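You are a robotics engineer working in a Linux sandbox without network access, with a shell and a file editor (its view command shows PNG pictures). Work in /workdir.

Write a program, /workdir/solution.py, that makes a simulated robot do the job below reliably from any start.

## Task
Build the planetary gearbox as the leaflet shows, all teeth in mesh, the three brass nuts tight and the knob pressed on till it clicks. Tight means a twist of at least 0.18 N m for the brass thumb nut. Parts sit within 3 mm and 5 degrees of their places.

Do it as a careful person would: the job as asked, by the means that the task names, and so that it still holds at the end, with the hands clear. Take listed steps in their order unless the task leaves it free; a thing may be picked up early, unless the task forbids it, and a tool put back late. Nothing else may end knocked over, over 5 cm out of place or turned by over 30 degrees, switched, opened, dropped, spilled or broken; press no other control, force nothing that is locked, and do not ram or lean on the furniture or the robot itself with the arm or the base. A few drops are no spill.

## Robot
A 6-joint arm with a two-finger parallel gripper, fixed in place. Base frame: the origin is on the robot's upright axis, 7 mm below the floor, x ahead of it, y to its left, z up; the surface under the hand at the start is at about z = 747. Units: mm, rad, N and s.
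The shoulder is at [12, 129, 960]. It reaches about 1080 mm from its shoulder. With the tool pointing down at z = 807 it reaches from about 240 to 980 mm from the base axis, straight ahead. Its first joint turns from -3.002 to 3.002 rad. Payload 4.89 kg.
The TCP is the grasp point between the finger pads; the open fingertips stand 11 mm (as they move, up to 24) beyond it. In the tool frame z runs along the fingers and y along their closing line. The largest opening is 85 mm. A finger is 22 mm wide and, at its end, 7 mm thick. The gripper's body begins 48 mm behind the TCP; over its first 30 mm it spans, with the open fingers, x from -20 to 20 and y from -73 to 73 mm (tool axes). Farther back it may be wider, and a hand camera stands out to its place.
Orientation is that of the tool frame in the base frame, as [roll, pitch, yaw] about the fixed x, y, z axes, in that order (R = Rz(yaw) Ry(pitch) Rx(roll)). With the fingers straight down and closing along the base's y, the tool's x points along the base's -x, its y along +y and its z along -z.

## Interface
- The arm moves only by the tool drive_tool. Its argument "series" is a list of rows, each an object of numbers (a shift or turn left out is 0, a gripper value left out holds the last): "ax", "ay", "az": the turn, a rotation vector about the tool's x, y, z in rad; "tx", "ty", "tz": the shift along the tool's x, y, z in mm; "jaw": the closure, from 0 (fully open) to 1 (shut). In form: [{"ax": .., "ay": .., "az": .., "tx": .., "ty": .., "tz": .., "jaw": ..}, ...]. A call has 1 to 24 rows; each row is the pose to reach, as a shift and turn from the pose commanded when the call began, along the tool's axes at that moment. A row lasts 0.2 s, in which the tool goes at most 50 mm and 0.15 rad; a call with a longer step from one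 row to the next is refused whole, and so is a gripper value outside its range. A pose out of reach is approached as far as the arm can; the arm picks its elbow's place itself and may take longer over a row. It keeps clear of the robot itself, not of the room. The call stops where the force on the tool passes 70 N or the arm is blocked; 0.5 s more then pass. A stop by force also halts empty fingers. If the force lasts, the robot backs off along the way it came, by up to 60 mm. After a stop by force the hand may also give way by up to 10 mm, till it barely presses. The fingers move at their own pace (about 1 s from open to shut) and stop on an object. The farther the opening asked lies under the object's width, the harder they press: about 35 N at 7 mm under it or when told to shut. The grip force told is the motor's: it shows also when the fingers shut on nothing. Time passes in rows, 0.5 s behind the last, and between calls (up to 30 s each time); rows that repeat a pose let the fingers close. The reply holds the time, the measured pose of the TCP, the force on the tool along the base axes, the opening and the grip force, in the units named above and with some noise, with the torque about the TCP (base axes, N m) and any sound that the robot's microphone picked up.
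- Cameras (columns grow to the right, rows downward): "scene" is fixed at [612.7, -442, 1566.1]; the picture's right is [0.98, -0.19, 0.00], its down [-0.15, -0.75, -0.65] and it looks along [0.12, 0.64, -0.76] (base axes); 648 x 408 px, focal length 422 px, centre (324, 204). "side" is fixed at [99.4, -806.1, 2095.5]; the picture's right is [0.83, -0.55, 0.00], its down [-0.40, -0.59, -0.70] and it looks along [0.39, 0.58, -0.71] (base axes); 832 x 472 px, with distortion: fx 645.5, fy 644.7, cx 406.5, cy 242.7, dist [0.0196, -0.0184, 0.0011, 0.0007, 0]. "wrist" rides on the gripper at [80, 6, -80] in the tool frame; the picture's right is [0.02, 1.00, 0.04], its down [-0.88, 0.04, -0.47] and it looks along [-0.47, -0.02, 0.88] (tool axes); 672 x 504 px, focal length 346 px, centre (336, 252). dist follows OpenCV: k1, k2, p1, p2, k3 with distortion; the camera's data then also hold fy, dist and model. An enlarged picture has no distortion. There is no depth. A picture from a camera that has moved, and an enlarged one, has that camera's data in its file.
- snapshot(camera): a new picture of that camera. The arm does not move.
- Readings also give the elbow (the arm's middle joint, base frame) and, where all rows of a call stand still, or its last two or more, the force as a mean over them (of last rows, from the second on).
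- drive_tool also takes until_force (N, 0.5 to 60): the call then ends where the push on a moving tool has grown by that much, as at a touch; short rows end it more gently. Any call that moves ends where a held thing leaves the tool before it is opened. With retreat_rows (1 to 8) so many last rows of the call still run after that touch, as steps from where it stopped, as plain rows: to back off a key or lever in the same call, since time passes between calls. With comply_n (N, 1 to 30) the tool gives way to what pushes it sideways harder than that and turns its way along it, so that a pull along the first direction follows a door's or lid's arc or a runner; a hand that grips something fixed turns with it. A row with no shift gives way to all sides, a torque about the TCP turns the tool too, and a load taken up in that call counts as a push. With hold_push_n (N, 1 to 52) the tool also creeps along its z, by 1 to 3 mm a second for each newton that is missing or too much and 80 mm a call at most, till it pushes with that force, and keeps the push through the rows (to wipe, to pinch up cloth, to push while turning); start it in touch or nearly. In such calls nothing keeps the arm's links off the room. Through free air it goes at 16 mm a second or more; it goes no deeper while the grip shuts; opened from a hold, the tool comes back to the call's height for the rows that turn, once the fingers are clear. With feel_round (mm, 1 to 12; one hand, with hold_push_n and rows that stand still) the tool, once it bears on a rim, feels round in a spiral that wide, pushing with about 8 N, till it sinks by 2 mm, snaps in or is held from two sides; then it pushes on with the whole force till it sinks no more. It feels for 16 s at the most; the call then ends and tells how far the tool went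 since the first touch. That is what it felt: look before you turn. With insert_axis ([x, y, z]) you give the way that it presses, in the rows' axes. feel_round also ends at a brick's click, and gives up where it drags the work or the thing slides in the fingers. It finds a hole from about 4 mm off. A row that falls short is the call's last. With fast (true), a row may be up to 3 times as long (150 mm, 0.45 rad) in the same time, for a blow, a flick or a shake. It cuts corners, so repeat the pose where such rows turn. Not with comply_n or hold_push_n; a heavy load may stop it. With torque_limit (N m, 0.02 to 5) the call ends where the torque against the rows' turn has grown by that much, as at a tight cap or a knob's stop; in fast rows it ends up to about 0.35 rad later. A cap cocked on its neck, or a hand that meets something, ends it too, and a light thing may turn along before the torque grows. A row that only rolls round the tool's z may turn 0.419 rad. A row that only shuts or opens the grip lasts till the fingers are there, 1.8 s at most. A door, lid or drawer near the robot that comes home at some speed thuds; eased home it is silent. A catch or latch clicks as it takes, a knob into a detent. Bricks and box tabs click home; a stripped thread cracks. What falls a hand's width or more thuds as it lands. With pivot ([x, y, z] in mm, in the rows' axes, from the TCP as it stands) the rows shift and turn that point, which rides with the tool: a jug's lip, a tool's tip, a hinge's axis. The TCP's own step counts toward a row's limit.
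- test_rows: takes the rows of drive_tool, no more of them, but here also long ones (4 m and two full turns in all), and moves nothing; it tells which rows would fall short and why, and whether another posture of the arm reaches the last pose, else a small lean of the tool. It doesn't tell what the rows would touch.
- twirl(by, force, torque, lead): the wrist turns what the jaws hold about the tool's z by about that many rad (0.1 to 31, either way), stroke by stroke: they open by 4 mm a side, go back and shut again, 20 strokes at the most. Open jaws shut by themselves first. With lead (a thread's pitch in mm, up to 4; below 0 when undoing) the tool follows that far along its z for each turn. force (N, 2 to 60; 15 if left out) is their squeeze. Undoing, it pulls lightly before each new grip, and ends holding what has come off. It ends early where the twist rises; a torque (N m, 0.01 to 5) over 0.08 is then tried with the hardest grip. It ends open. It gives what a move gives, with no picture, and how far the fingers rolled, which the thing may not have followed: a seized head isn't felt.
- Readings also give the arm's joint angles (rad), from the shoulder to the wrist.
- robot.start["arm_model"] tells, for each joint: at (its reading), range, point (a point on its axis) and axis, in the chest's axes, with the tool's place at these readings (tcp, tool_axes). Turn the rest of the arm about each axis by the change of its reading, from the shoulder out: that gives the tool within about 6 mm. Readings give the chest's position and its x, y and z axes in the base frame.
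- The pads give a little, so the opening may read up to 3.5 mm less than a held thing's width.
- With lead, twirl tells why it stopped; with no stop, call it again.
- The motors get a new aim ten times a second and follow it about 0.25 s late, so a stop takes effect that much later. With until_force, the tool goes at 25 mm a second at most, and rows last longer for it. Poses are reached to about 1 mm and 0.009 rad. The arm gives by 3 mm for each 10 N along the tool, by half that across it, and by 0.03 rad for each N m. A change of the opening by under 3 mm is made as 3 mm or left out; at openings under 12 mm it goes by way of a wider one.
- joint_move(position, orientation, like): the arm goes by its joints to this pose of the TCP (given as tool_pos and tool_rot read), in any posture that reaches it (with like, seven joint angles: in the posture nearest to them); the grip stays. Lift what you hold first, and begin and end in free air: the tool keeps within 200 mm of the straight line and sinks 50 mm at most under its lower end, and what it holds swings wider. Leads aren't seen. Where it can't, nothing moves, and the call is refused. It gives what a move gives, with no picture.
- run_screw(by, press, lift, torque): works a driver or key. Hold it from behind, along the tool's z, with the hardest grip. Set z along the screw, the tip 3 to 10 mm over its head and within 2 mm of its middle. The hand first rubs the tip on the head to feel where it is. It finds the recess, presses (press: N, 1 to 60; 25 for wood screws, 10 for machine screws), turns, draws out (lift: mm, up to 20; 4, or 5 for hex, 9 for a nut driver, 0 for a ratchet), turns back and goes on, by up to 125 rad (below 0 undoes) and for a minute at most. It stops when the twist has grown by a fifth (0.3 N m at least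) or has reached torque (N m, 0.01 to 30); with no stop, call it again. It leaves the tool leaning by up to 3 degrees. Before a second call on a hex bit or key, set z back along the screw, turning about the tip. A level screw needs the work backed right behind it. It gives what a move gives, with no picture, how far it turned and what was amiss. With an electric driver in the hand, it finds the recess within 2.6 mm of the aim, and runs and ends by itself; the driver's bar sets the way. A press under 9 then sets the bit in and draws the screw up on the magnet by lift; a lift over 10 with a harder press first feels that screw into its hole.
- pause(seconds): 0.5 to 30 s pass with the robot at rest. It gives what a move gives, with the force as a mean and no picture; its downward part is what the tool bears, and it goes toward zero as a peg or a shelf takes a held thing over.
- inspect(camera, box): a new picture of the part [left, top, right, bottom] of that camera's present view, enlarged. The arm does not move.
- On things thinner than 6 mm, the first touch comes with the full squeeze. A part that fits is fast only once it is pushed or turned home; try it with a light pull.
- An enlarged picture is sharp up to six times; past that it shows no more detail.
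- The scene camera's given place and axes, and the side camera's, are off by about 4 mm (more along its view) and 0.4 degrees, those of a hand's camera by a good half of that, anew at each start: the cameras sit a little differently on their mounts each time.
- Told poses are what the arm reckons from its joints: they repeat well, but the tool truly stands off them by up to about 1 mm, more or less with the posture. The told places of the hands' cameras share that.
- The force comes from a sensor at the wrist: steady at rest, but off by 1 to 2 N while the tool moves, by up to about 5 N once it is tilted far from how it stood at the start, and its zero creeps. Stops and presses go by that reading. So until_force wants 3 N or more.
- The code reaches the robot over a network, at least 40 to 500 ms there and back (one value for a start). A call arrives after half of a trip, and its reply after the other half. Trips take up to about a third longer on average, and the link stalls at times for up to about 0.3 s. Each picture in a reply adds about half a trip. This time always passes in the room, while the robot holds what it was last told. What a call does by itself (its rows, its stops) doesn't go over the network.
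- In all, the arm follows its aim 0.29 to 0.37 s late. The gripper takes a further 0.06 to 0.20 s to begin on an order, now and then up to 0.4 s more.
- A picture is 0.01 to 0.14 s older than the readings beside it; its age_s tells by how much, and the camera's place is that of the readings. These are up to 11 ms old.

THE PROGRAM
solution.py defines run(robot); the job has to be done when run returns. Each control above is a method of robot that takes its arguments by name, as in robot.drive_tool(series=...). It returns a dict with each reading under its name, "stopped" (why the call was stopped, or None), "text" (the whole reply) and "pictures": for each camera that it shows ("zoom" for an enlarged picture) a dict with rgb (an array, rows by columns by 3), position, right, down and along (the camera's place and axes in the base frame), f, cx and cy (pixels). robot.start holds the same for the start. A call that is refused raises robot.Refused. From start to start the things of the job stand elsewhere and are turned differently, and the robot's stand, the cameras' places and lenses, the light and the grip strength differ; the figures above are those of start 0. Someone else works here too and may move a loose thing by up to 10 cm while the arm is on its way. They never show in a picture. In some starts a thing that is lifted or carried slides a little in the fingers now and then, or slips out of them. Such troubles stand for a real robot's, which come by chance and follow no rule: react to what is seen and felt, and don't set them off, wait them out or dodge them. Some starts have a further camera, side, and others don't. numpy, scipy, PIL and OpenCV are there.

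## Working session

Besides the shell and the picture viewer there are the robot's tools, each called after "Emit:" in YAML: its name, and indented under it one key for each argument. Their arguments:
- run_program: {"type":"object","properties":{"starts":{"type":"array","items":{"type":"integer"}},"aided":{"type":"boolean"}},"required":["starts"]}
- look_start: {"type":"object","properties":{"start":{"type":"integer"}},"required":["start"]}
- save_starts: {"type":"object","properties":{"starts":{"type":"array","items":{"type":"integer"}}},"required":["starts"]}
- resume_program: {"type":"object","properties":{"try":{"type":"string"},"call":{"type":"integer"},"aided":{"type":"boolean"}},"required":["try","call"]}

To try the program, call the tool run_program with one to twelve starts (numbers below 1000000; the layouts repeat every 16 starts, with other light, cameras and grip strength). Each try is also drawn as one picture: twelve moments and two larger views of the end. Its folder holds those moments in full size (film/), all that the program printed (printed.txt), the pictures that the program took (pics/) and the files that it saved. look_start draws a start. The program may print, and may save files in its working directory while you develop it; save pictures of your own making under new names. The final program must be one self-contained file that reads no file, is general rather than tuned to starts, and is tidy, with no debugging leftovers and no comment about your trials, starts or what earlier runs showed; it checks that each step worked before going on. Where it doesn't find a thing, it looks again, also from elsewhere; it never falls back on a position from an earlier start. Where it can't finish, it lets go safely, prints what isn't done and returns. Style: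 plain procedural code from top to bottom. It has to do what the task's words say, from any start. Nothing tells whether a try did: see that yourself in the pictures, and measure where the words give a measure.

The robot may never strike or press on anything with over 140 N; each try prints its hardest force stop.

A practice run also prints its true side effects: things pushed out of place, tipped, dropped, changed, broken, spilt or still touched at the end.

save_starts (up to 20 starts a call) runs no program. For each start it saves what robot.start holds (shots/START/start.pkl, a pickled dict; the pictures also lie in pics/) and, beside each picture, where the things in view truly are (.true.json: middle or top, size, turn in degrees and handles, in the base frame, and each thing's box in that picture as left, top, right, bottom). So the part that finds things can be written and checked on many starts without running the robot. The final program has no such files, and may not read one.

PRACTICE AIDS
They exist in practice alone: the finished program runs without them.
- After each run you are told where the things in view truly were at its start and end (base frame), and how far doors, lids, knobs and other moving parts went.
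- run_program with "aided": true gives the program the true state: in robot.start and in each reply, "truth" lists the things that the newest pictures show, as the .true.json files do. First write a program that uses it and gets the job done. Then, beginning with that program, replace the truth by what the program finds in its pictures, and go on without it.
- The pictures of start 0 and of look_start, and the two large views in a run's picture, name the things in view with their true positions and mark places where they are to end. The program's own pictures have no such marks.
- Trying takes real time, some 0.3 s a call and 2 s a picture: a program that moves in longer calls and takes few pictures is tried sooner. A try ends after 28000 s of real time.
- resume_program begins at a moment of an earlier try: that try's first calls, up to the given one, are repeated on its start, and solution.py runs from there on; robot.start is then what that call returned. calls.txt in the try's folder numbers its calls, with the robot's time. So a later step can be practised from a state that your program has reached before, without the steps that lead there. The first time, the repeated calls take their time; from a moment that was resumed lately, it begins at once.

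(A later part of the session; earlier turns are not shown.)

```bash
cd /workdir && cat src/a_shapes.py src/b_vision.py
```

```text
"""Builds the planetary gearbox: ring, sun, three planets, carrier, three nuts, bush, knob.

Parts are spotted by colour and measured by fitting their outlines to enlarged pictures of the
hand camera: on the bench, again in the fingers, and once more in their place.
Poses are 4x4 matrices in the base frame, in mm. A part's origin is the middle of its foot.
"""
import re

import cv2
import numpy as np
from scipy.spatial.transform import Rotation

# Kit measures at unit scale; the scale of the kit at hand is measured.
STUD_CIRCLE = 40.5
FLOOR, RIM, SHOULDER, STUD_TOP = 17.8, 21.8, 40.8, 59.5
TEETH = {'ring': 42, 'sun': 12, 'planet': 15}
COMPACT = ('sun', 'planet', 'nut', 'bush', 'knob')
MAP_STEP = 0.2
# A first guess for the height of the bench, used only till it is measured.
NOMINAL_BENCH = 742.0

# What is known at the moment: the robot, its readings, the calibration and the parts' poses.
now = {}


# ---------------------------------------------------------------- poses

def shift(x=0.0, y=0.0, z=0.0):
    pose = np.eye(4)
    pose[:3, 3] = x, y, z
    return pose


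def turn(x=0.0, y=0.0, z=0.0):
    pose = np.eye(4)
    pose[:3, :3] = cv2.Rodrigues(np.array([x, y, z], float))[0]
    return pose


def inverse(pose):
    return np.linalg.inv(pose)


def apply(pose, points):
    return np.asarray(points, float) @ pose[:3, :3].T + pose[:3, 3]


def rotvec(pose):
    return Rotation.from_matrix(pose[:3, :3]).as_rotvec()


def yaw_of(pose):
    return np.arctan2(pose[1, 0] - pose[0, 1], pose[0, 0] + pose[1, 1])


def tilt_of(pose):
    return np.arccos(np.clip(pose[2, 2], -1, 1))


def wrap(angle, period=2 * np.pi):
    return (angle + period / 2) % period - period / 2


def heading(angle):
    return np.array([np.cos(angle), np.sin(angle), 0.0])


def apart(a, b):
    return np.hypot(a[0] - b[0], a[1] - b[1])


def unit(vectors):
    return vectors / np.maximum(np.linalg.norm(vectors, axis=-1, keepdims=True), 1e-9)


# ---------------------------------------------------------------- shapes of the parts

def circle(radius, count=72, lobes=0, depth=0.0, at=(0, 0)):
    a = np.arange(count) * 2 * np.pi / count
    return (radius + depth * np.cos(lobes * a))[:, None] * np.c_[np.cos(a), np.sin(a)] + at


def star(half, count, pieces=1):
    """Outline of count equal arms, from the points (along, across) of one flank."""
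    half = np.array(half, float)
    arm = np.r_[half * [1, -1], half[::-1]]
    corners = np.concatenate([arm @ turn(z=2 * np.pi * k / count)[:2, :2].T for k in range(count)])
    steps = (np.roll(corners, -1, 0) - corners)[:, None] * (np.arange(pieces) / pieces)[:, None]
    return (corners[:, None] + steps).reshape(-1, 2)


def prism(outline, low, high, top, foot, hole=False, sides=False):
    """An upright solid or hole, with chamfers at its top and foot."""
    return dict(outline=outline, low=low, high=high, top=top, foot=foot, hole=hole, sides=sides)


def inside(form, points):
    """Which points, given in a shape's own frame, lie inside it."""
    cell = np.clip(np.round((points[..., :2] + form['radius'] + 1) / MAP_STEP).astype(int), 0, len(form['roof']) - 1)
    column, row, z = cell[..., 0], cell[..., 1], points[..., 2]
    return (z < form['roof'][row, column]) & (z > form['floor'][row, column])


def shape(period, *prisms):
    """Edge points, inner points and height maps of a part that looks the same after a turn by period."""
    radius = max(np.linalg.norm(p['outline'], axis=1).max() for p in prisms)
    size = int(2 * (radius + 1) / MAP_STEP) + 1
    roof, floor = np.full((size, size), -1e3, np.float32), np.full((size, size), 1e3, np.float32)
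    edges = []
    for p in prisms:
        outline = p['outline']
        along = np.roll(outline, -1, 0) - outline
        middle, along, ones = outline + along / 2, unit(along), np.ones(len(outline))
        out = np.c_[along[:, 1], -along[:, 0]] * (-1 if p['hole'] else 1)
        levels = (p['top'], p['high']), (0, p['high'] - p['top']), (0, p['low'] + p['foot']), (p['foot'], p['low'])
        for level, (inset, z) in enumerate(levels):
            edges.append(np.c_[middle - inset * out, z * ones, along, 0 * ones, out, out, level * ones])
        for z in np.arange(p['low'] + 1, p['high'] - 1.5, 1.0) if p['sides'] else ():
            edges.append(np.c_[outline, z * ones, 0 * along, ones, out, np.roll(out, 1, 0), 4 * ones])
        mask = np.zeros((size, size), np.uint8)
        cv2.fillPoly(mask, [np.round((outline + radius + 1) / MAP_STEP).astype(np.int32)], 1)
        disc = cv2.getStructuringElement(cv2.MORPH_ELLIPSE, (int((p['top'] + 0.3) / MAP_STEP) * 2 + 1,) * 2)
        if p['hole']:
            roof[cv2.dilate(mask, disc) > 0] = p['low'] - 0.3
        else:
            mask = cv2.erode(mask, disc) > 0
            roof[mask], floor[mask] = p['high'], np.minimum(floor[mask], p['low'])
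    height = max(p['high'] for p in prisms)
    form = dict(edges=np.concatenate(edges), roof=roof, floor=floor, radius=radius, period=period, height=height)
    cloud = np.random.default_rng(0).uniform([-radius, -radius, 0], [radius, radius, height], (20000, 3))
    return dict(form, bulk=cloud[inside(form, cloud)][:1500])


def make_shapes():
    studs = [STUD_CIRCLE * heading(2 * np.pi * k / 3)[:2] for k in range(3)]
    plate = [77.5 + 10.6 * heading(a)[:2] for a in np.radians([44, 30, 15, 0])]
    plate += [(88.1, y) for y in np.arange(75, 0, -3.0)]
    arm = list(np.linspace((8.58, 14.62), (18.06, 9.95), 4, endpoint=False))
    arm += list(np.linspace((18.06, 9.95), (STUD_CIRCLE, 9.95), 8, endpoint=False))
    arm += [studs[0] + 9.95 * heading(a)[:2] for a in np.radians(np.arange(90, 0, -12))]
    hexagon = star([(4.74, 2.73)], 6, 5) @ turn(z=np.pi / 6)[:2, :2].T
    hexagon = hexagon[np.linalg.norm(np.roll(hexagon, -1, 0) - hexagon, axis=1) > 0.1]
    return {
        'base': shape(
            2 * np.pi,
            prism(star(plate, 4), 4, 11.7, 0.9, 0.9),
            prism(circle(83.35, 200), 12, RIM, 0.4, 0.4),
            prism(circle(76.8, 200), FLOOR, RIM, 1.3, 0, hole=True),
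            prism(circle(4, 30), FLOOR, 28.4, 1.25, 0, sides=True),
            *[prism(circle(6, 36, at=s), FLOOR, SHOULDER, 1.25, 0, sides=True) for s in studs],
            *[prism(circle(2.97, 24, at=s), SHOULDER, STUD_TOP, 1.25, 0, sides=True) for s in studs]),
        'ring': shape(
            2 * np.pi / TEETH['ring'],
            prism(circle(76.05, 300), 0, 14.5, 0.7, 0.7),
            prism(star([(60.6, 3.18), (66.64, 1.04)], TEETH['ring'], 3), 0, 14.5, 0.5, 0.5, hole=True)),
        'sun': shape(
            np.pi / 3,
            prism(star([(14.2, 2.0), (16.56, 2.32), (17.83, 2.24), (19.2, 1.77), (20.7, 0.95)], TEETH['sun'], 2),
                  0, 12.1, 0.7, 0.7),
            prism(circle(11), 12.1, 21, 0.55, 0, sides=True),
            prism(circle(5.96, 48), 21, 40.55, 0.55, 0, sides=True),
            prism(hexagon, 40.55, 50.9, 1.3, 0, sides=True)),
        'planet': shape(
            2 * np.pi / TEETH['planet'],
            prism(star([(18.7, 2.12), (20.8, 2.38), (22.2, 2.25), (23.67, 1.77), (25.18, 0.98)], TEETH['planet'], 2),
                  0, 12.15, 0.8, 0.7),
            prism(circle(11), 12.15, 22.05, 0.6, 0, sides=True),
            prism(circle(6.2), 0, 22.05, 0.36, 0.36, hole=True)),
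        'carrier': shape(
            2 * np.pi / 3,
            prism(star(arm, 3, 2), 0, 8, 0.55, 0.55),
            prism(circle(9.23), 0, 8, 0.85, 0.85, hole=True),
            *[prism(circle(3.24, 36, at=s), 0, 8, 0.8, 0.8, hole=True) for s in studs]),
        'nut': shape(
            np.pi / 9,
            prism(circle(7.2, 48), 0, 5.75, 0, 0.35, sides=True),
            prism(circle(12.37, 144, 18, 0.41), 5.75, 16, 0.35, 0.35, sides=True),
            prism(circle(3.36), 0, 16, 0.37, 0.37, hole=True)),
        'bush': shape(
            0.01,
            prism(circle(9.05), 0, 5.05, 0, 0.6, sides=True),
            prism(circle(13, 120), 5.05, 14.5, 0.62, 0.62, sides=True),
            prism(circle(6.24), 0, 14.5, 0.4, 0.4, hole=True)),
        'knob': shape(
            np.pi / 3,
            prism(circle(11.05), 0, 14, 0, 0.55, sides=True),
            prism(circle(18.5, 144, 6, 1.47), 14, 27.1, 1.55, 0.1, sides=True)),
    }


SHAPES = make_shapes()


def things():
    """All parts whose poses are known, each as (kind, pose)."""
    return list(now['built'].values()) + now['loose']


def beside(point, distance=130):
    return [thing for thing in things() if apart(thing[1][:3, 3], point) < distance]


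def middle_of(kind, pose):
    return apply(pose, [0, 0, SHAPES[kind]['height'] * now['scale'] / 2])


def points_of(parts):
    """Points all over the edges of these parts."""
    clouds = [apply(pose, SHAPES[kind]['edges'][::2, :3] * now['scale']) for kind, pose in parts]
    return np.concatenate(clouds + [np.empty((0, 3))])


# ---------------------------------------------------------------- pictures

# Hue in degrees, and how far it may be off.
HUES = {'ring': (228, 25), 'sun': (47, 15), 'planet': (24, 14), 'carrier': (145, 25), 'nut': (41, 22),
        'bush': (1, 15), 'knob': (279, 25)}


def view_of(picture):
    """A picture with its camera's pose as told."""
    told = np.eye(4)
    told[:3] = np.c_[picture['right'], picture['down'], picture['along'], picture['position']]
    return dict(rgb=picture['rgb'], told=told, pose=told, f=picture['f'], centre=np.array([picture['cx'], picture['cy']]))


def project(view, points):
    local = (np.asarray(points, float) - view['pose'][:3, 3]) @ view['pose'][:3, :3]
    return view['centre'] + view['f'] * local[..., :2] / np.maximum(local[..., 2:], 1)


def on_plane(view, pixels, z):
    """Where the rays through these pixels meet the level z."""
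    pixels = (np.asarray(pixels, float) - view['centre']) / view['f']
    rays = np.concatenate([pixels, np.ones_like(pixels[..., :1])], -1) @ view['pose'][:3, :3].T
    return view['pose'][:3, 3] + rays * (z - view['pose'][2, 3]) / np.minimum(rays[..., 2:], -0.05)


def in_frame(view, pixels, margin=3):
    return ((pixels > margin) & (pixels < np.array(view['rgb'].shape[1::-1]) - margin)).all(-1)


def sample(image, pixels):
    pixels = (pixels - 0.5).astype(np.float32)
    return cv2.remap(image, pixels[..., 0], pixels[..., 1], cv2.INTER_LINEAR, borderMode=cv2.BORDER_REPLICATE)


def coloured(kind, rgb):
    """Which pixels have the colour of this kind of part."""
    hue, depth, light = cv2.split(cv2.cvtColor(rgb.astype(np.float32), cv2.COLOR_RGB2HSV))
    if kind == 'base':
        return (depth < 0.25) & (light > 90)
    return (np.abs(wrap(hue - HUES[kind][0], 360)) < HUES[kind][1]) & (depth > 0.28) & (light > 30)


def covered(view, parts):
    """Which pixels lie within the outline of one of these parts."""
    mask = np.zeros(view['rgb'].shape[:2], np.uint8)
    for part in parts:
        cv2.fillConvexPoly(mask, cv2.convexHull(np.round(project(view, points_of([part]))).astype(np.int32)), 1)
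    return mask > 0


def stray_pixels(kind, view):
    """1 where a loose part of this kind may show, 0 where that colour is a built part's, else -1."""
    rgb = cv2.GaussianBlur(view['rgb'].astype(np.float32), (0, 0), 1.2) + 1
    tint, stray = unit(rgb), np.ones(rgb.shape[:2], np.float32)
    for other in ('sun', 'planet', 'nut'):
        own = covered(view, [part for part in now['built'].values() if part[0] == other]) & coloured(other, rgb)
        if own.any() and other != kind:
            hue = cv2.cvtColor(rgb, cv2.COLOR_RGB2HSV)[..., 0]
            own &= np.abs(hue - np.median(hue[own])) < 9
        stray[own] = 0
    unlike_ground = np.linalg.norm(tint - np.median(tint, axis=(0, 1)), axis=2) > 0.1
    return np.where(coloured(kind, rgb) & unlike_ground, stray, np.float32(-1))


def from_hand(picture):
    """A picture of the hand camera. Its pose is steadier than the readings, so it also tells the tool's."""
    view = view_of(picture)
    now['mounts'].append(inverse(now['reading']) @ view['told'])
    now['mount'] = np.mean(now['mounts'], axis=0)
    now['tool'] = view['told'] @ inverse(now['mount'])
    return dict(view, pose=view['told'] @ now['camera_error'], tool=now['tool'], opening=now['opening'],
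                tones=cv2.GaussianBlur(16 * np.sqrt(view['rgb'].astype(np.float32) + 8), (0, 0), 0.9))


def whole_view():
    return from_hand(now['robot'].snapshot(camera='wrist')['pictures']['wrist'])


def look(point, half):
    """An enlarged picture that shows half mm to each side of the point."""
    whole = dict(now['camera'], pose=now['tool'] @ now['mount'] @ now['camera_error'])
    size = np.array(whole['rgb'].shape[1::-1])
    zoom = size[1] * apply(inverse(whole['pose']), point)[2] / (2 * half * whole['f'])
    corner = size / 2 / np.clip(zoom, 1.02, 6)
    middle = np.clip(project(whole, point), corner, size - corner)
    box = [int(round(v)) for v in np.r_[middle - corner, middle + corner]]
    return from_hand(now['robot'].inspect(camera='wrist', box=box)['pictures']['zoom'])


def look_at(kind, pose, margin=4.0):
    size = max(SHAPES[kind]['radius'], 0.55 * SHAPES[kind]['height']) if kind != 'base' else 80
    return look(middle_of(kind, pose), size * now['scale'] + margin)


# ---------------------------------------------------------------- fitting shapes to pictures

# How far, in mm, each round of a fit looks for an edge.
WIDTHS = (1.5, 1, 0.6, 0.4, 0.3)
# How far, in mm, chamfers and shading may put an edge off.
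EDGE_ERROR = 0.18
COLOUR_WEIGHT = 0.0008
# How far a fit may shift a part along x, y, z and turn it about them.
LYING = (5, 5, 0.3, 0.003, 0.003, 0.2)
LEVEL = (10, 10, 20, 0.01, 0.01, 0.2)
LOOSE = (5, 5, 5, 0.2, 0.2, 0.2)
SEATED = (0.7, 0.7, 2, 0.01, 0.01, 0.2)


def fingertip(opening):
    """How far the fingertips stand beyond the TCP."""
    return float(np.interp(opening, [0, 12, 24.5, 36.4, 50.4, 65, 85], [23.8, 24.1, 23.9, 22.8, 20.7, 17.5, 10.7]))


def behind_part(kind, pose, points, eye):
    """Which points this part hides from the eye."""
    points, eye = (apply(inverse(pose), p) / now['scale'] for p in (points, eye))
    steps = np.r_[np.arange(0.6, 12, 0.5), np.arange(12, 110, 1.5)]
    return inside(SHAPES[kind], points[:, None] + unit(eye - points)[:, None] * steps[:, None]).any(1)


def behind_hand(view, points):
    """Which points the gripper hides from its own camera."""
    points, eye = (apply(inverse(view['tool']), p) for p in (points, view['pose'][:3, 3]))
    ray = points - eye
    way = eye + unit(ray)[:, None] * np.minimum(np.arange(40, 175, 1.5), np.linalg.norm(ray, axis=1)[:, None])[..., None]
    x, y = np.abs(way[..., 0]), np.abs(way[..., 1]) - view['opening'] / 2
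    z = way[..., 2] - fingertip(view['opening'])
    pads = (x < 11.7) & (y > -0.3) & (y < 15) & (z < 0.7)
    links = (x < 21) & (y > -3 + 0.6 * (z + 33)) & (y < 18 - 2 * (z + 33)) & (z < -33)
    return (pads | links | (x < 38) & (way[..., 2] < -55)).any(1)


def visible_edges(kind, pose, view, others=(), most=2000):
    """Points and directions of the part's edges that show in this view, in the part's own frame."""
    edges, eye = SHAPES[kind]['edges'], view['pose'][:3, 3]
    sight = apply(inverse(pose), eye) / now['scale'] - edges[:, :3]
    side, side_before = (sight[:, :2] * edges[:, 6:8]).sum(1), (sight[:, :2] * edges[:, 8:10]).sum(1)
    up, upright = np.abs(sight[:, 2]), edges[:, 10] == 4
    level = np.where(sight[:, 2] > 0, edges[:, 10], 3 - edges[:, 10])
    contour = level == np.select([side < -up, side < 0, side < up], [0, 1, 2], 3)
    edges = edges[np.where(upright, side * side_before < 0, contour | (level == 1) & (side > 0.2 * up))]
    edges = edges[::1 + len(edges) // most]
    points = apply(pose, edges[:, :3] * now['scale'])
    shown = in_frame(view, project(view, points)) & ~behind_hand(view, points)
    for other, other_pose in [(kind, pose), *others]:
        shown[shown] = ~behind_part(other, other_pose, points[shown], eye)
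    return edges[shown, :3], edges[shown, 3:6]


def nearest_edges(view, pixels, normals, width):
    """Offset along each normal to the best picture edge within width pixels, and its weight."""
    steps = np.arange(-width - 1, width + 1.01, 0.5)
    line = pixels[:, None] + normals[:, None] * steps[:, None]
    beside = (normals[:, ::-1] * [-1.5, 1.5])[:, None]
    tones = sum(sample(view['tones'], line + k * beside) for k in (-1, 0, 1)) / 3
    slope, steps = np.linalg.norm(tones[:, 2:] - tones[:, :-2], axis=2), steps[2:-2]
    peak = (slope[:, 1:-1] >= slope[:, 2:]) & (slope[:, 1:-1] > slope[:, :-2])
    best = (slope[:, 1:-1] * peak * np.exp(-0.5 * (steps / (0.6 * width)) ** 2)).argmax(1)
    rows = np.arange(len(best))
    before, at, after = slope[rows, best], slope[rows, best + 1], slope[rows, best + 2]
    offset = steps[best] + np.clip(0.25 * (before - after) / np.minimum(before - 2 * at + after, -1e-6), -0.5, 0.5)
    return offset, peak[rows, best] * np.clip((at - 1.2) / 4, 0, 1)


def adjust(kind, views, model, spread, widths, others=()):
    """Least squares on edges. model(x, view) gives the view, the part's pose and the scale for
    unknowns x, which are expected within spread of 0. Returns x and the share of edges matched."""
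    spread = np.array(spread, float)
    x, matched = np.zeros(len(spread)), 0.0
    for width in widths:
        found = []
        for view in views:
            seen, pose, scale = model(x, view)
            points, along = visible_edges(kind, pose, seen, others)
            if len(points) < 15:
                continue
            pixels = project(seen, apply(pose, points * scale))
            normals = unit(project(seen, apply(pose, (points + 0.1 * along) * scale)) - pixels)[:, ::-1] * [1, -1]
            per_mm = seen['f'] / apply(inverse(seen['pose']), pose[:3, 3])[2]
            span = max(2, round(width * per_mm))
            offset, weight = nearest_edges(view, pixels, normals, span)
            sizes = np.tile([max(0.6, span / 4), max(0.5, EDGE_ERROR * per_mm)], (len(points), 1))
            found.append((view, points, pixels + normals * offset[:, None], normals, np.c_[weight, sizes]))
        if not found:
            return x, 0.0

        def errors(x):
            parts = []
            for view, points, targets, normals, _ in found:
                seen, pose, scale = model(x, view)
                parts.append(((project(seen, apply(pose, points * scale)) - targets) * normals).sum(1))
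            return np.concatenate(parts)

        weight, soft, noise = np.concatenate([f[4] for f in found]).T
        error = errors(x)
        slopes = np.array([(errors(x + step) - error) / 1e-4 for step in 1e-4 * np.eye(len(x))]).T
        for _ in range(6):
            trust = weight / (1 + (error / soft) ** 2) / (3.7 * noise) ** 2
            x = x - np.linalg.solve(slopes.T * trust @ slopes + np.diag(spread ** -2),
                                    slopes.T @ (trust * error) + x / spread ** 2)
            error = errors(x)
        matched = float(np.mean((np.abs(error) < np.maximum(noise, 1.1)) * np.minimum(2 * weight, 1)))
    return x, matched


def fit(kind, pose, views, spread, widths=WIDTHS, others=(), frame=None):
    """Refines a pose. spread is how far it may shift along and turn about the axes of frame."""
    frame = shift(*middle_of(kind, pose)) if frame is None else frame
    local = inverse(frame) @ pose

    def model(x, view):
        return view, frame @ shift(*x[:3]) @ turn(*x[3:]) @ local, now['scale']

    x, matched = adjust(kind, views, model, spread, widths, others)
    return model(x, None)[1], matched


def best_of(fits):
    return max(fits, key=lambda f: f[1])


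def features(kind, view, places, step):
    """At a grid of places: cosine and sine of twice the angle of the picture's edges, and the part's colour."""
    pixels = project(view, places)
    blur = 0.4 * step * view['f'] / np.linalg.norm(view['pose'][:3, 3] - places.mean((0, 1)))
    tones = sample(cv2.GaussianBlur(view['tones'], (0, 0), blur), pixels)
    dx, dy = cv2.Sobel(tones, -1, 1, 0) / 8, cv2.Sobel(tones, -1, 0, 1) / 8
    weight = in_frame(view, pixels) / ((dx * dx + dy * dy).sum(2) + np.float32(max(12, 30 * step)))
    layers = [m.sum(2) * weight for m in (dy * dy - dx * dx, -2 * dx * dy)] + [sample(stray_pixels(kind, view), pixels)]
    return cv2.GaussianBlur(np.dstack(layers), (0, 0), 0.8)


def search(kind, poses, views, reach, others=(), step=0.35, depth=0.0):
    """Slides each of the poses level by up to reach; returns them shifted, the best matching first.
    With a depth they also slide that far up and down, and colour counts besides edges."""
    form, middle = SHAPES[kind], middle_of(kind, poses[0])
    step = max(step, form['radius'] / 90, 0.8 * np.linalg.norm(views[0]['pose'][:3, 3] - middle) / views[0]['f'])
    slide, size = int((reach + depth / 2) / step) + 1, int(1.2 * (form['radius'] + form['height']) / step)
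    x, y = np.meshgrid(*[np.arange(-slide - size, slide + size + 1) * step] * 2)
    places = np.dstack([x, y, 0 * x])
    maps = [features(kind, view, middle + places, step) for view in views]
    moves = np.concatenate([places[np.hypot(x, y) < reach + step] + [0, 0, z] for z in np.arange(-depth, depth + step, 2 * step)])

    def level(view, points):
        return (on_plane(view, project(view, points), middle[2]) - middle)[:, :2] / step

    def cells(spots, half):
        return tuple(np.clip(np.round(spots).astype(int) + half, 0, 2 * half).T[::-1])

    slides, results = [cells(level(view, middle + moves), slide) for view in views], []
    for pose in poses:
        score = np.zeros(len(moves))
        for view, seen, slid in zip(views, maps, slides):
            points, along = visible_edges(kind, pose, view, others, 250 if depth else 500)
            spots, ahead = (level(view, apply(pose, p * now['scale'])) for p in (points, points + 0.1 * along))
            angles = 2 * np.arctan2(*(ahead - spots).T[::-1])
            stencil = np.zeros((2 * size + 1, 2 * size + 1, 3), np.float32)
            np.add.at(stencil, cells(spots, size), np.c_[np.cos(angles), np.sin(angles), np.ones(len(angles))])
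            stencil /= np.maximum(stencil[..., 2:], 1) * (np.count_nonzero(stencil[..., 2]) + 40)
            stencil[..., 2] = 0
            if depth:
                stencil[..., 2][cells(level(view, apply(pose, form['bulk'] * now['scale'])), size)] = COLOUR_WEIGHT
            score += cv2.matchTemplate(seen, stencil, cv2.TM_CCORR)[slid]
        results.append((score.max(), shift(*moves[score.argmax()]) @ pose))
    return [pose for _, pose in sorted(results, key=lambda r: -r[0])]


def turns_of(kind, pose, step=0.8):
    """The pose turned about the part's axis through one period, in steps of step mm at its rim."""
    form = SHAPES[kind]
    count = int(np.ceil(form['period'] * min(form['radius'], 60) / step))
    return [pose @ turn(z=a) for a in wrap(np.arange(count) * form['period'] / count, form['period'])]


def locate(kind, pose, views, reach, spread, others=(), step=0.8):
    """Finds a part of unknown turn near the pose."""
    guesses = search(kind, turns_of(kind, pose, step), views, reach, others)
    if reach > 5:
        guesses = search(kind, turns_of(kind, guesses[0], step), views, 4, others)
    return best_of(fit(kind, guess, views, spread, others=others) for guess in guesses[:3 if kind == 'sun' else 1])


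def locate_tumbled(kind, point, views, others):
    """Finds a part that lies near the point in any attitude. Returns the likeliest fits."""
    form, poses, apart_by = SHAPES[kind], [], np.radians(12)
    step = max(form['radius'], form['height'] / 2) / 14
    for tilt in np.arange(0, 3.2 if kind in COMPACT else 1.1, apart_by):
        for yaw in np.linspace(0, 2 * np.pi, int(2 * np.pi * abs(np.sin(tilt)) / apart_by) + 1, endpoint=False):
            pose = turn(z=yaw) @ turn(y=tilt)
            poses += turns_of(kind, shift(*point - middle_of(kind, pose)) @ pose, 1.7 * step)
    fits = []
    for guess in search(kind, poses, views, 12 + 3 * step, step=step, depth=12 + 3 * step)[:6]:
        guess = fit(kind, guess, views, LOOSE, step * np.array([3, 2.5, 2, 1.5, 1, 1]), others)[0]
        fits.append(locate(kind, guess, views, 1, LOOSE, others))
    return fits
```

```bash
cd /workdir && cat src/c_motion.py src/d_find.py
```

```text
# ---------------------------------------------------------------- moving the arm

DOWN = np.diag([-1.0, 1.0, -1.0, 1.0])
# How far the arm gives way along the tool, in mm for each newton.
GIVE = 0.42
# How near the wrist may come to the shoulder.
FOLDED = 190


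def hand(point, yaw, lean=0.0):
    """Tool pose, fingers down and leaning toward yaw; the camera looks toward yaw too."""
    return shift(*point) @ turn(z=yaw) @ turn(y=-lean) @ DOWN


def hand_yaw(tool):
    return yaw_of(tool @ DOWN)


def outward(point):
    """The direction from the arm's upright axis to the point."""
    x, y = np.asarray(point)[:2] - now['shoulder'][:2]
    return np.arctan2(y, x)


def swivel(tool):
    """How far the hand is turned from facing away from the robot."""
    return abs(wrap(hand_yaw(tool) - outward(tool[:3, 3])))


def spare_reach(tool):
    """How much farther the arm could stretch at this tool pose."""
    arm = now['arm']
    wrist = apply(tool, [0, 0, -arm['hand']]) - now['shoulder']
    pan = np.arctan2(wrist[1], wrist[0]) - np.arcsin(min(1, arm['aside'] / np.hypot(*wrist[:2])))
    aside = heading(pan + np.pi / 2)
    return arm['length'] - np.linalg.norm(wrist - arm['aside'] * aside - arm['wrist'] * unit(np.cross(tool[:3, 2], aside)))


def within_reach(tool, spare=8.0):
    """The tool pose, moved toward the robot or away from it as far as need be."""
    for _ in range(4):
        left = spare_reach(tool)
        tool = shift(*(left - np.clip(left, spare, now['arm']['length'] - FOLDED)) * heading(outward(tool[:3, 3]))) @ tool
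    return tool


def reachable(tool, spare):
    return spare < spare_reach(tool) < now['arm']['length'] - FOLDED


def camera_body():
    return apply(now['mount'], [0, 0, -12])


def lowest(tool, opening, held=None):
    """Height of the lowest point of the hand, its camera and what it holds."""
    tip = fingertip(opening)
    corners = [(x * half, y * (opening / 2 + thick), tip - up)
               for half, thick, up in ((11, 7, 0), (20, 20, 37)) for x in (-1, 1) for y in (-1, 1)]
    heights = [apply(tool, corners)[:, 2].min(), apply(tool, camera_body())[2] - 24]
    return min(heights + [points_of([(held[0], tool @ held[1])])[:, 2].min()] if held else heights)


def gaps(tool, opening, points):
    """Roughly how far each point is from the hand."""
    local = apply(inverse(tool), points)
    x, y, up = np.abs(local[:, 0]), np.abs(local[:, 1]) - opening / 2, fingertip(opening) - local[:, 2]
    fingers = np.max([x - np.interp(up, [33, 39], [11, 20]), -up, np.interp(up, [37, 70], [0, -opening]) - y,
                      y - np.interp(up, [3, 7, 33, 70], [7, 13.5, 13.5, 58 - opening / 3])], axis=0)
    body = np.maximum(np.hypot(local[:, 0], local[:, 1]) - 45, local[:, 2] + 60)
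    return np.min([fingers, body, np.linalg.norm(local - camera_body(), axis=1) - 24], axis=0)


def read(reply):
    """Takes in the readings of a reply."""
    tool = shift(*reply['tool_pos'])
    tool[:3, :3] = Rotation.from_euler('xyz', reply['tool_rot']).as_matrix()
    now.update(tool=tool, reading=tool, opening=reply['opening'], push=reply['contact_force'][2],
               squeezing=reply['grip_force'] > 3)
    if any(word in line for line in reply['text'].split('\n') if 'heard' in line for word in ('snap', 'click')):
        now['clicked'] = True
    if now['opening'] < now['gripped_at'] - 4 or 'left the tool' in reply['text']:
        now['held'] = None
    return reply


def drive(poses, opening=None, **options):
    """Takes the tool through the poses, one a row. Returns why it was stopped, or None."""
    for first in range(0, len(poses), 24):
        rows = []
        for pose in poses[first:first + 24]:
            step = inverse(now['aim']) @ pose
            rows.append(dict(zip(('tx', 'ty', 'tz', 'ax', 'ay', 'az'), np.r_[step[:3, 3], rotvec(step)].tolist())))
        if opening is not None:
            rows[0]['jaw'] = float(np.clip(1 - opening / 85, 0, 1))
        reply = read(now['robot'].drive_tool(series=rows, **options))
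        if reply['stopped'] or 'out of reach' in reply['text']:
            now['aim'] = now['tool']
            return reply['stopped'] or 'out of reach'
        # Rows count from the commanded pose, so the estimate of it is kept in step with the readings.
        error = inverse(pose) @ shift(z=-GIVE * now['push'] * (abs(now['push']) > 5)) @ now['tool']
        share = 1.0 if np.linalg.norm(error[:3, 3]) > 2 else 0.4
        now['aim'] = pose @ shift(*share * error[:3, 3]) @ turn(*0.3 * rotvec(error))
    return None


def line(start, end, step):
    """Poses from start to end; the wrist turns the way that keeps it off its stops."""
    yaws = [outward(p[:3, 3]) + wrap(hand_yaw(p) - outward(p[:3, 3])) for p in (start, end)]
    leans = [rotvec(p @ DOWN @ turn(z=-yaw)) for p, yaw in zip((start, end), yaws)]
    a, b = (np.r_[p[:3, 3], lean, yaw] for p, lean, yaw in zip((start, end), leans, yaws))
    count = int(max(np.linalg.norm((b - a)[:3]) / step, np.linalg.norm((b - a)[3:]) / 0.12)) + 1
    return [shift(*v[:3]) @ turn(*v[3:6]) @ turn(z=v[6]) @ DOWN for v in np.linspace(a, b, count + 1)[1:]]


def go(end, step=15.0, rest=1, opening=None, **options):
    """Goes straight to a pose and rests there for so many rows."""
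    return drive(line(now['aim'], end, step) + [end] * rest, opening, **options)


def at_height(tool, z):
    return shift(z=z - tool[2, 3]) @ tool


def safe_height(tool):
    """The height of the TCP at which hand and load pass over all parts of the kit."""
    top = points_of(things())[:, 2].max(initial=now['bench'] + 64)
    return top + 10 + tool[2, 3] - lowest(tool, 10, now['held'])


def travel(end, opening=None):
    """Goes up, across over everything on the bench, and down."""
    start = now['aim']
    z = max(start[2, 3], end[2, 3], safe_height(start), safe_height(end))
    step = 28 if now['held'] else 42
    up = line(start, within_reach(at_height(start, z)), step) if z > start[2, 3] + 1 else [start]
    across = [within_reach(pose, 2) for pose in line(up[-1], within_reach(at_height(end, z)), step)]
    down = line(across[-1], end, step)
    if opening is not None and start[2, 3] < safe_height(start) - 1:
        return drive(up) or drive(across + down + [end], opening)
    return drive(up + across + down + [end], opening)


def hover(point, height=0.0, swivelled=0.0, opening=85):
    """Takes the hand over a point for a look at it, leaning where it is far away."""
    for lean in np.arange(0, 0.61, 0.05):
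        tool = hand(point, outward(point) + swivelled, lean)
        rise = max(safe_height(tool), now['bench'] + height) - point[2]
        tool = tool @ shift(z=-rise / np.cos(lean))
        if spare_reach(tool) > 15:
            break
    travel(within_reach(tool), opening)


def settle(tool, point=(0, 0, 24), within=0.25):
    """Brings a point of the tool level with where the pose puts it. The arm ignores very small
    steps, so each try swings out a little and back."""
    for _ in range(7):
        error = tool[:3, :3].T @ (apply(now['tool'], point) - apply(tool, point))
        wrong = (np.abs(error) > within) * [1, 1, 0]
        if not wrong.any():
            return
        if drive([tool @ shift(*(wrong * np.sign(error) * -2.5)), tool, tool]):
            return


def set_fingers(opening):
    drive([now['aim']] * 2, opening)


def let_go():
    """Opens just enough to free whatever the fingers are shut on, and rises clear."""
    now['held'] = None
    if now['squeezing']:
        set_fingers(now['opening'] + 5)
    withdraw()


def withdraw():
    if now['aim'][2, 3] < safe_height(now['aim']):
        go(within_reach(at_height(now['aim'], safe_height(now['aim'])), 3), step=20, rest=0)


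# ---------------------------------------------------------------- finding the parts

COUNTS = {'base': 1, 'ring': 1, 'carrier': 1, 'knob': 1, 'bush': 1, 'planet': 3, 'sun': 1, 'nut': 3}
PLAN_STEP, PLAN_LEVEL = 1.5, 15
FARTHEST = 1120
MATCH = 0.55


def round_mean(image, outer, inner=0.0):
    """The mean over a disc or a ring round each pixel."""
    distance = np.hypot(*np.mgrid[-int(outer):int(outer) + 1, -int(outer):int(outer) + 1])
    kernel = (distance >= inner) & (distance <= outer)
    return cv2.filter2D(image.astype(np.float32), -1, (kernel / kernel.sum()).astype(np.float32))


def plan_of(view):
    """The picture as a plan of the bench: how much each place stands out, how its edges run, and
    whether it is bare wood."""
    x, y = np.meshgrid(*[np.arange(-320, 320) * PLAN_STEP] * 2)
    points = on_plane(view, view['centre'] * [1, 0.7], now['bench'] + PLAN_LEVEL) + np.dstack([x, y, 0 * x])
    pixels = project(view, points)
    rgb = sample(view['rgb'], pixels)
    hidden = behind_hand(view, points[4::8, 4::8].reshape(-1, 3)).reshape(80, 80)
    shown = in_frame(view, pixels) & ~hidden.repeat(8, 0).repeat(8, 1)
    smooth = cv2.GaussianBlur(rgb.astype(np.float32), (0, 0), 0.7)
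    ground = cv2.resize(cv2.medianBlur(np.ascontiguousarray(rgb[::4, ::4]), 19), rgb.shape[:2])
    tones = np.log(smooth + 25)
    odd = np.minimum(np.linalg.norm(tones - np.log(ground + np.float32(25)), axis=2) / 0.7, 1)
    dx, dy = cv2.Sobel(tones, -1, 1, 0) / 8, cv2.Sobel(tones, -1, 0, 1) / 8
    grain = np.dstack([m.sum(2) for m in (dx * dx + dy * dy, dx * dx - dy * dy, 2 * dx * dy)])
    hue, depth, light = cv2.split(cv2.cvtColor(smooth, cv2.COLOR_RGB2HSV))
    warm = shown & (np.abs(wrap(hue - 35, 360)) < 40) & (light > 40)
    bare = warm & (depth > 0.62 * np.percentile(np.r_[depth[warm], 0], 70)) & (odd < 0.65)
    return dict(points=points, rgb=rgb, shown=shown, odd=odd, bare=bare, grain=grain / (grain[..., :1] + 0.01))


def spots(kind, plan):
    """Places in the plan where a part of this kind may lie, the likeliest first."""
    radius = SHAPES[kind]['radius'] * now['scale'] / PLAN_STEP
    colour = coloured(kind, plan['rgb']) & plan['shown']
    if kind == 'ring':
        score = round_mean(colour, 1.02 * radius, 0.78 * radius) - round_mean(colour, 0.65 * radius)
    elif kind == 'base':
        score = round_mean(colour, 0.7 * radius) - round_mean(colour, 0.95 * radius, 0.72 * radius) - 0.25
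    elif kind == 'carrier':
        score = round_mean(colour, radius) + 0.6 * round_mean(colour, 0.45 * radius, 0.2 * radius)
    else:
        grain = round_mean(plan['grain'], 1.15 * radius)
        curved = grain[..., 0] - np.hypot(grain[..., 1], grain[..., 2])
        alone = round_mean(plan['odd'], radius) - round_mean(plan['odd'], 1.8 * radius, 1.2 * radius)
        score = cv2.GaussianBlur(round_mean(colour, 0.85 * radius) ** 2 * (curved + 0.6 * alone), (0, 0), radius / 4)
    peaks = (score == cv2.dilate(score, np.ones((2 * int(radius) + 1,) * 2))) & (score > 0.4)
    # Unlike the leaflet's drawings, a real part has wood round it.
    peaks &= round_mean(plan['bare'] - 0.3 * plan['shown'], radius + 18, radius + 4) > 0
    taken = [(middle_of(*thing), SHAPES[thing[0]]['radius'] + 4) for thing in things() if thing[0] in COMPACT]
    found = []
    for point in plan['points'][peaks][np.argsort(-score[peaks])]:
        if apart(point, now['shoulder']) < FARTHEST and all(apart(point, other) > room for other, room in taken):
            found.append(point)
            taken.append((point, radius * PLAN_STEP))
    return found


def spot_on_work(kind, views):
    """Where these views of the work agree on a patch of the part's colour, or None."""
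    points, score = apply(now['base'], np.mgrid[-120:121:3, -120:121:3, 20:75:3].T).reshape(-1, 81, 3), 0
    for view in views:
        stray = np.maximum(stray_pixels(kind, view), 0)
        if kind not in ('ring', 'carrier', 'knob'):
            stray *= cv2.erode(covered(view, [now['built']['base']]).astype(np.uint8), np.ones((9, 9)))
        blur = 0.8 * SHAPES[kind]['radius'] * view['f'] / np.linalg.norm((view['pose'] - now['base'])[:3, 3])
        score += sample(cv2.GaussianBlur(stray, (0, 0), blur, borderType=cv2.BORDER_CONSTANT), project(view, points))
    return points.reshape(-1, 3)[score.argmax()] if score.max() > 0.1 * len(views) else None


def forget(part):
    now['loose'] = [thing for thing in now['loose'] if thing is not part]


def missing():
    kinds = [kind for kind, _ in things()]
    return [kind for kind, count in COUNTS.items() if kinds.count(kind) < count]


def standing(point, yaw=0.0):
    """The pose of a part that stands upright on the bench at this point."""
    return shift(*point[:2], now['bench']) @ turn(z=yaw)


def looks_right(kind, pose, views):
    """Whether the fitted part has room there and has its colour, and a bush is not some other kit's thumb nut."""
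    if kind == 'base':
        return True
    bulk, others = apply(pose, SHAPES[kind]['bulk'] * now['scale']), beside(pose[:3, 3])
    clash = sum(inside(SHAPES[other], apply(inverse(at), bulk) / now['scale']).mean() for other, at in others)
    colour = np.mean([coloured(kind, sample(view['rgb'], project(view, bulk)[None])) for view in views])
    if clash > 0.06 or bulk[:, 2].min() < now['bench'] - 3 or colour < 0.4:
        return False
    if kind != 'bush':
        return True
    as_nut = best_of(locate('nut', guess, views, 4, LOOSE, others) for guess in (pose, standing(pose[:3, 3])))
    return as_nut[1] < fit(kind, pose, views, LOOSE, others=others)[1]


def recognise(kind, point, view):
    """The pose of the part, if this close view of the spot shows one of this kind standing there."""
    others = beside(point)
    if kind == 'carrier':
        point = on_plane(view, project(view, point), point[2] - 8)
    pose = locate(kind, standing(point), [view], 18, LYING, others, 2.5 if kind == 'base' else 0.8)[0]
    pose, matched = fit(kind, pose, [view], LYING, others=others)
    return pose if matched > (0.4 if kind == 'base' else MATCH) and looks_right(kind, pose, [view]) else None


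def something_at(kind, point, view):
    """Whether a good deal of the part's colour shows near the point."""
    x, y = np.meshgrid(*[np.linspace(-2, 2, 41) * SHAPES[kind]['radius']] * 2)
    stray = sample(stray_pixels(kind, view), project(view, point + np.dstack([x, y, 0 * x]))) > 0
    return round_mean(stray, 10)[10:-10, 10:-10].max() > (0.45 if kind in COMPACT else 0.2)


def examine(kind, point):
    """The pose of the part, if views from three sides show one of this kind near the point, lying any way up."""
    views = []
    for swivelled in (1.1, -1.1, 0):
        hover(point, 145, swivelled)
        views.append(look(point, SHAPES[kind]['radius'] + 25))
    for pose, matched in sorted(locate_tumbled(kind, point, views, beside(point)), key=lambda f: -f[1]):
        if matched > 0.48 and looks_right(kind, pose, views):
            return pose
    return None


def note(kind, pose):
    if pose is not None:
        now['loose'].append((kind, pose))


def viewpoints(near):
    """Moves the hand from one view of the bench to the next: first by the place near, if there is
    one, then all over. Tells for each whether to expect parts that have fallen over."""
    if near is not None:
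        for height, swivelled in ((170, 0), (330, 0), (220, 1.2), (220, -1.2)):
            hover(near, height, swivelled)
            yield True
    for lap, (pans, radii) in enumerate((((0.05, -0.5, -0.55, 0.05, 0.65, 0.55), (560, 500, 790, 790, 790, 500)),
                                         ((0.85, 0.35, -0.25, -0.8, -0.3, 0.4), (660, 700, 700, 660, 400, 400)))):
        for pan, radius in zip(pans, radii):
            point = now['shoulder'] * [1, 1, 0] + radius * heading(pan) + [0, 0, now['bench'] + 350]
            travel(hand(point, pan, 0.1 if radius > 600 else 0), 85 * lap)
            yield lap > 0 or near is not None


def search_work():
    """Measures the work anew and looks on it for parts that are missing."""
    views = measure_base()
    for kind in missing() if views else ():
        point = spot_on_work(kind, views)
        if point is not None:
            note(kind, examine(kind, point))


def find_missing(near=None):
    """Looks round till every part of the kit is accounted for."""
    examined, by_work = [], near is not None and apart(near, now['base'][:3, 3]) < 150
    if by_work:
        search_work()
    for number, tumbled in enumerate(viewpoints(near) if missing() else ()):
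        plan, doubtful = plan_of(whole_view()), []
        for kind in missing():
            for point in spots(kind, plan)[:2 + COUNTS[kind]]:
                if kind not in missing():
                    break
                view = look(point, SHAPES[kind]['radius'] + 25)
                pose = recognise(kind, point, view)
                note(kind, pose)
                if pose is None and tumbled and something_at(kind, point, view):
                    doubtful.append((kind, point))
        for kind, point in doubtful:
            if kind in missing() and sum(apart(point, other) < 15 for other in examined) < 1 + number // 8:
                examined.append(point)
                note(kind, examine(kind, point))
        if missing() and number == 1 and near is not None and not by_work:
            search_work()
        if not missing():
            return


def find(kind):
    """Takes the hand over a loose part of this kind and measures it. Returns it as (kind, pose), or None."""
    for _ in range(5):
        if not any(other == kind for other, _ in now['loose']):
            find_missing(now['base'][:3, 3])
        known = [thing for thing in now['loose'] if thing[0] == kind]
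        if not known:
            return None
        part = min(known, key=lambda thing: apart(thing[1][:3, 3], now['base'][:3, 3]))
        point = middle_of(*part)
        hover(point, 115)
        forget(part)
        view = look(point, SHAPES[kind]['radius'] + 22)
        pose, matched = locate(kind, part[1], [view], 10, LYING, beside(point))
        if matched < 0.7:
            pose = examine(kind, point) if something_at(kind, point, view) else None
        if pose is not None:
            note(kind, pose)
            return now['loose'][-1]
        find_missing(point)
    return None


def calibrate(ring):
    """Finds the hand camera's true seat, the kit's scale and the bench's height from views of the ring."""
    views, rings, facing = [], [], outward(ring[:3, 3])
    for yaw, lean, height in ((0, 0, 140), (-1.5, 0, 105), (0, 0.35, 105), (1.5, 0, 105)):
        point = ring[:3, 3] + [0, 0, height] - (15 + 130 * lean) * heading(facing + yaw)
        travel(within_reach(hand(point, facing + yaw, lean), 25), 85)
        views.append(look_at('ring', ring, 8 if views else 25))
        ray = ring[:3, 3] - views[-1]['pose'][:3, 3]
        guess = search('ring', [shift(*share * ray) @ ring for share in (0, -0.03, 0.03)], views[-1:], 25)[0]
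        shares = np.arange(-0.04, 0.041, 0.02) if rings else np.arange(-0.14, 0.141, 0.02)
        ring, matched = best_of(locate('ring', shift(*share * ray) @ guess, views[-1:], 14, LEVEL, step=1.6) for share in shares)
        if matched < MATCH:
            return False
        rings.append(ring)
    return reconcile(views, rings)


def reconcile(views, rings):
    """Finds the camera error and the scale at which the rings measured in these views coincide."""
    cameras = [view['told'] for view in views]
    slopes = [np.c_[-camera[:3, :3], np.eye(3), (camera - ring)[:3, 3]] for camera, ring in zip(cameras, rings)]
    rough = np.linalg.lstsq(np.concatenate(slopes + [0.1 * np.eye(3, 7)]),
                            np.concatenate([camera[:3, 3] for camera in cameras] + [np.zeros(3)]), rcond=None)[0]

    def model(x, view):
        seen = dict(view, pose=view['told'] @ shift(*x[:3] + rough[:3] * [1, 1, 0]) @ turn(*x[3:6]))
        return seen, shift(*x[6:9] + rough[3:6]) @ turn(z=yaw_of(rings[0])) @ turn(*x[9:12]), x[12] + rough[6]

    now['scale'] = float(np.clip(rough[6], 0.8, 1.2))
    x, matched = adjust('ring', views, model, [2.5, 2.5, 3.5] + [0.005] * 3 + [5, 5, 5, 0.002, 0.002, 0.05, 0.03],
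                        (3, 2.5, 2, 1.5, 1, 0.6, 0.5))
    seen, ring, scale = model(x, views[0])
    if matched < 0.7:
        now['scale'] = 1.0
        return False
    now.update(camera_error=inverse(seen['told']) @ seen['pose'], bench=ring[2, 3], scale=scale, loose=[('ring', ring)])
    return True


def mounted(but=None):
    """The parts that are built on the base, leaving out the one of the step but."""
    return [part for step, part in now['built'].items() if step not in ('base', but)]


def move_work(base):
    """Takes note of a new pose of the base, with all that is built on it."""
    base = shift(*base[:3, 3]) @ turn(z=yaw_of(base))
    change = base @ inverse(now.get('base', base))
    now['built'] = {step: (kind, change @ pose) for step, (kind, pose) in now['built'].items()}
    now['base'], now['built']['base'] = base, ('base', base)


def measure_base():
    """Measures the base from three sides, looking round for it if it has moved. Returns the wide views, or None."""
    for height in (220, 330, None):
        views = []
        for swivelled in (1.1, -1.1, 0):
            hover(now['base'][:3, 3], 145 if missing() else 105, swivelled)
            views += [look_at('base', now['base'], 45 if missing() else 15), look(apply(now['base'], [0, 0, 35]), 50)]
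        fits = []
        for _ in range(4):
            move_work(now['base'] @ turn(z=np.pi / 2))
            base, matched = fit('base', now['base'], views, LYING, (4, 2.5) + WIDTHS, mounted())
            move_work(base if matched > 0.45 else now['base'])
            if ('planet', 0) in now['built']:
                matched += locate(*now['built']['planet', 0], views[1::2], 1, SEATED, mounted(('planet', 0)))[1] / 2
            fits.append((base, matched))
        move_work(best_of(fits)[0])
        if min(fit('base', now['base'], [view], LYING, (0.5,), mounted())[1] for view in views[::2]) > 0.45:
            measure_gears()
            return views[::2]
        if height:
            hover(now['base'][:3, 3], height)
            turned = [now['base'] @ turn(z=angle) for angle in np.radians(np.arange(-45, 45, 2))]
            move_work(search('base', turned, [look(now['base'][:3, 3], 200)], 110)[0])
    return None


def check_base():
    """Follows small shifts of the base; returns whether it still stands about where it was measured."""
    parts = mounted() + ([(now['held'][0], now['tool'] @ now['held'][1])] if now['held'] else [])
    base, matched = fit('base', now['base'], [look_at('base', now['base'], 15)], LYING, (3, 2) + WIDTHS, parts)
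    if matched > 0.45 and np.abs(points_of([('base', base)]) - points_of([('base', now['base'])]))[:, :2].max() > 0.8:
        move_work(shift(z=now['base'][2, 3] - base[2, 3]) @ base)
    return matched > 0.45


def measure_gears():
    """Measures anew how ring and sun stand, as long as other gears still have to mesh with them."""
    for gear in ('ring', 0), ('sun', 0):
        if gear in now['built'] and ('planet', 2) not in now['built']:
            kind, before = now['built'][gear]
            after, matched = locate(kind, before, [look_at(kind, before, 6)], 1, SEATED, mounted(gear) + [now['built']['base']])
            now['built'][gear] = kind, after if matched > MATCH else before


def get_bearings(robot):
    """Takes in the robot's build, calibrates the hand camera and finds the whole kit."""
    now.update(gripped_at=0.0)
    start = read(robot.start)
    model = start['arm_model']
    points, axes = np.array(model['point']), np.array(model['axis'])
    links = np.diff(points, axis=0)
    wrist = points[5] + axes[5] * (links[5] @ axes[5])
    camera = view_of(start['pictures']['wrist'])
    now.update(
        robot=robot, aim=now['tool'], camera=camera, mount=inverse(now['tool']) @ camera['told'], mounts=[],
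        camera_error=np.eye(4), scale=1.0, bench=NOMINAL_BENCH, built={}, loose=[], held=None, clicked=False,
        shoulder=points[0] + start['chest position'],
        arm=dict(length=np.linalg.norm(np.cross(links[2:4], axes[1]), axis=1).sum(), aside=(wrist - points[0]) @ axes[1],
                 wrist=abs(links[5] @ axes[5]), hand=np.linalg.norm(model['tcp'] - wrist)))
    for _ in viewpoints(None):
        for _ in range(3):
            places = spots('ring', plan_of(whole_view()))
            if not places:
                break
            if calibrate(standing(places[0])):
                find_missing()
                now['sites'] = [pose[:3, 3] for _, pose in now['loose']]
                for base in [thing for thing in now['loose'] if thing[0] == 'base']:
                    forget(base)
                    move_work(base[1])
                return 'base' in now['built'] and bool(measure_base())
            hover(places[0], 300)
    return False
```

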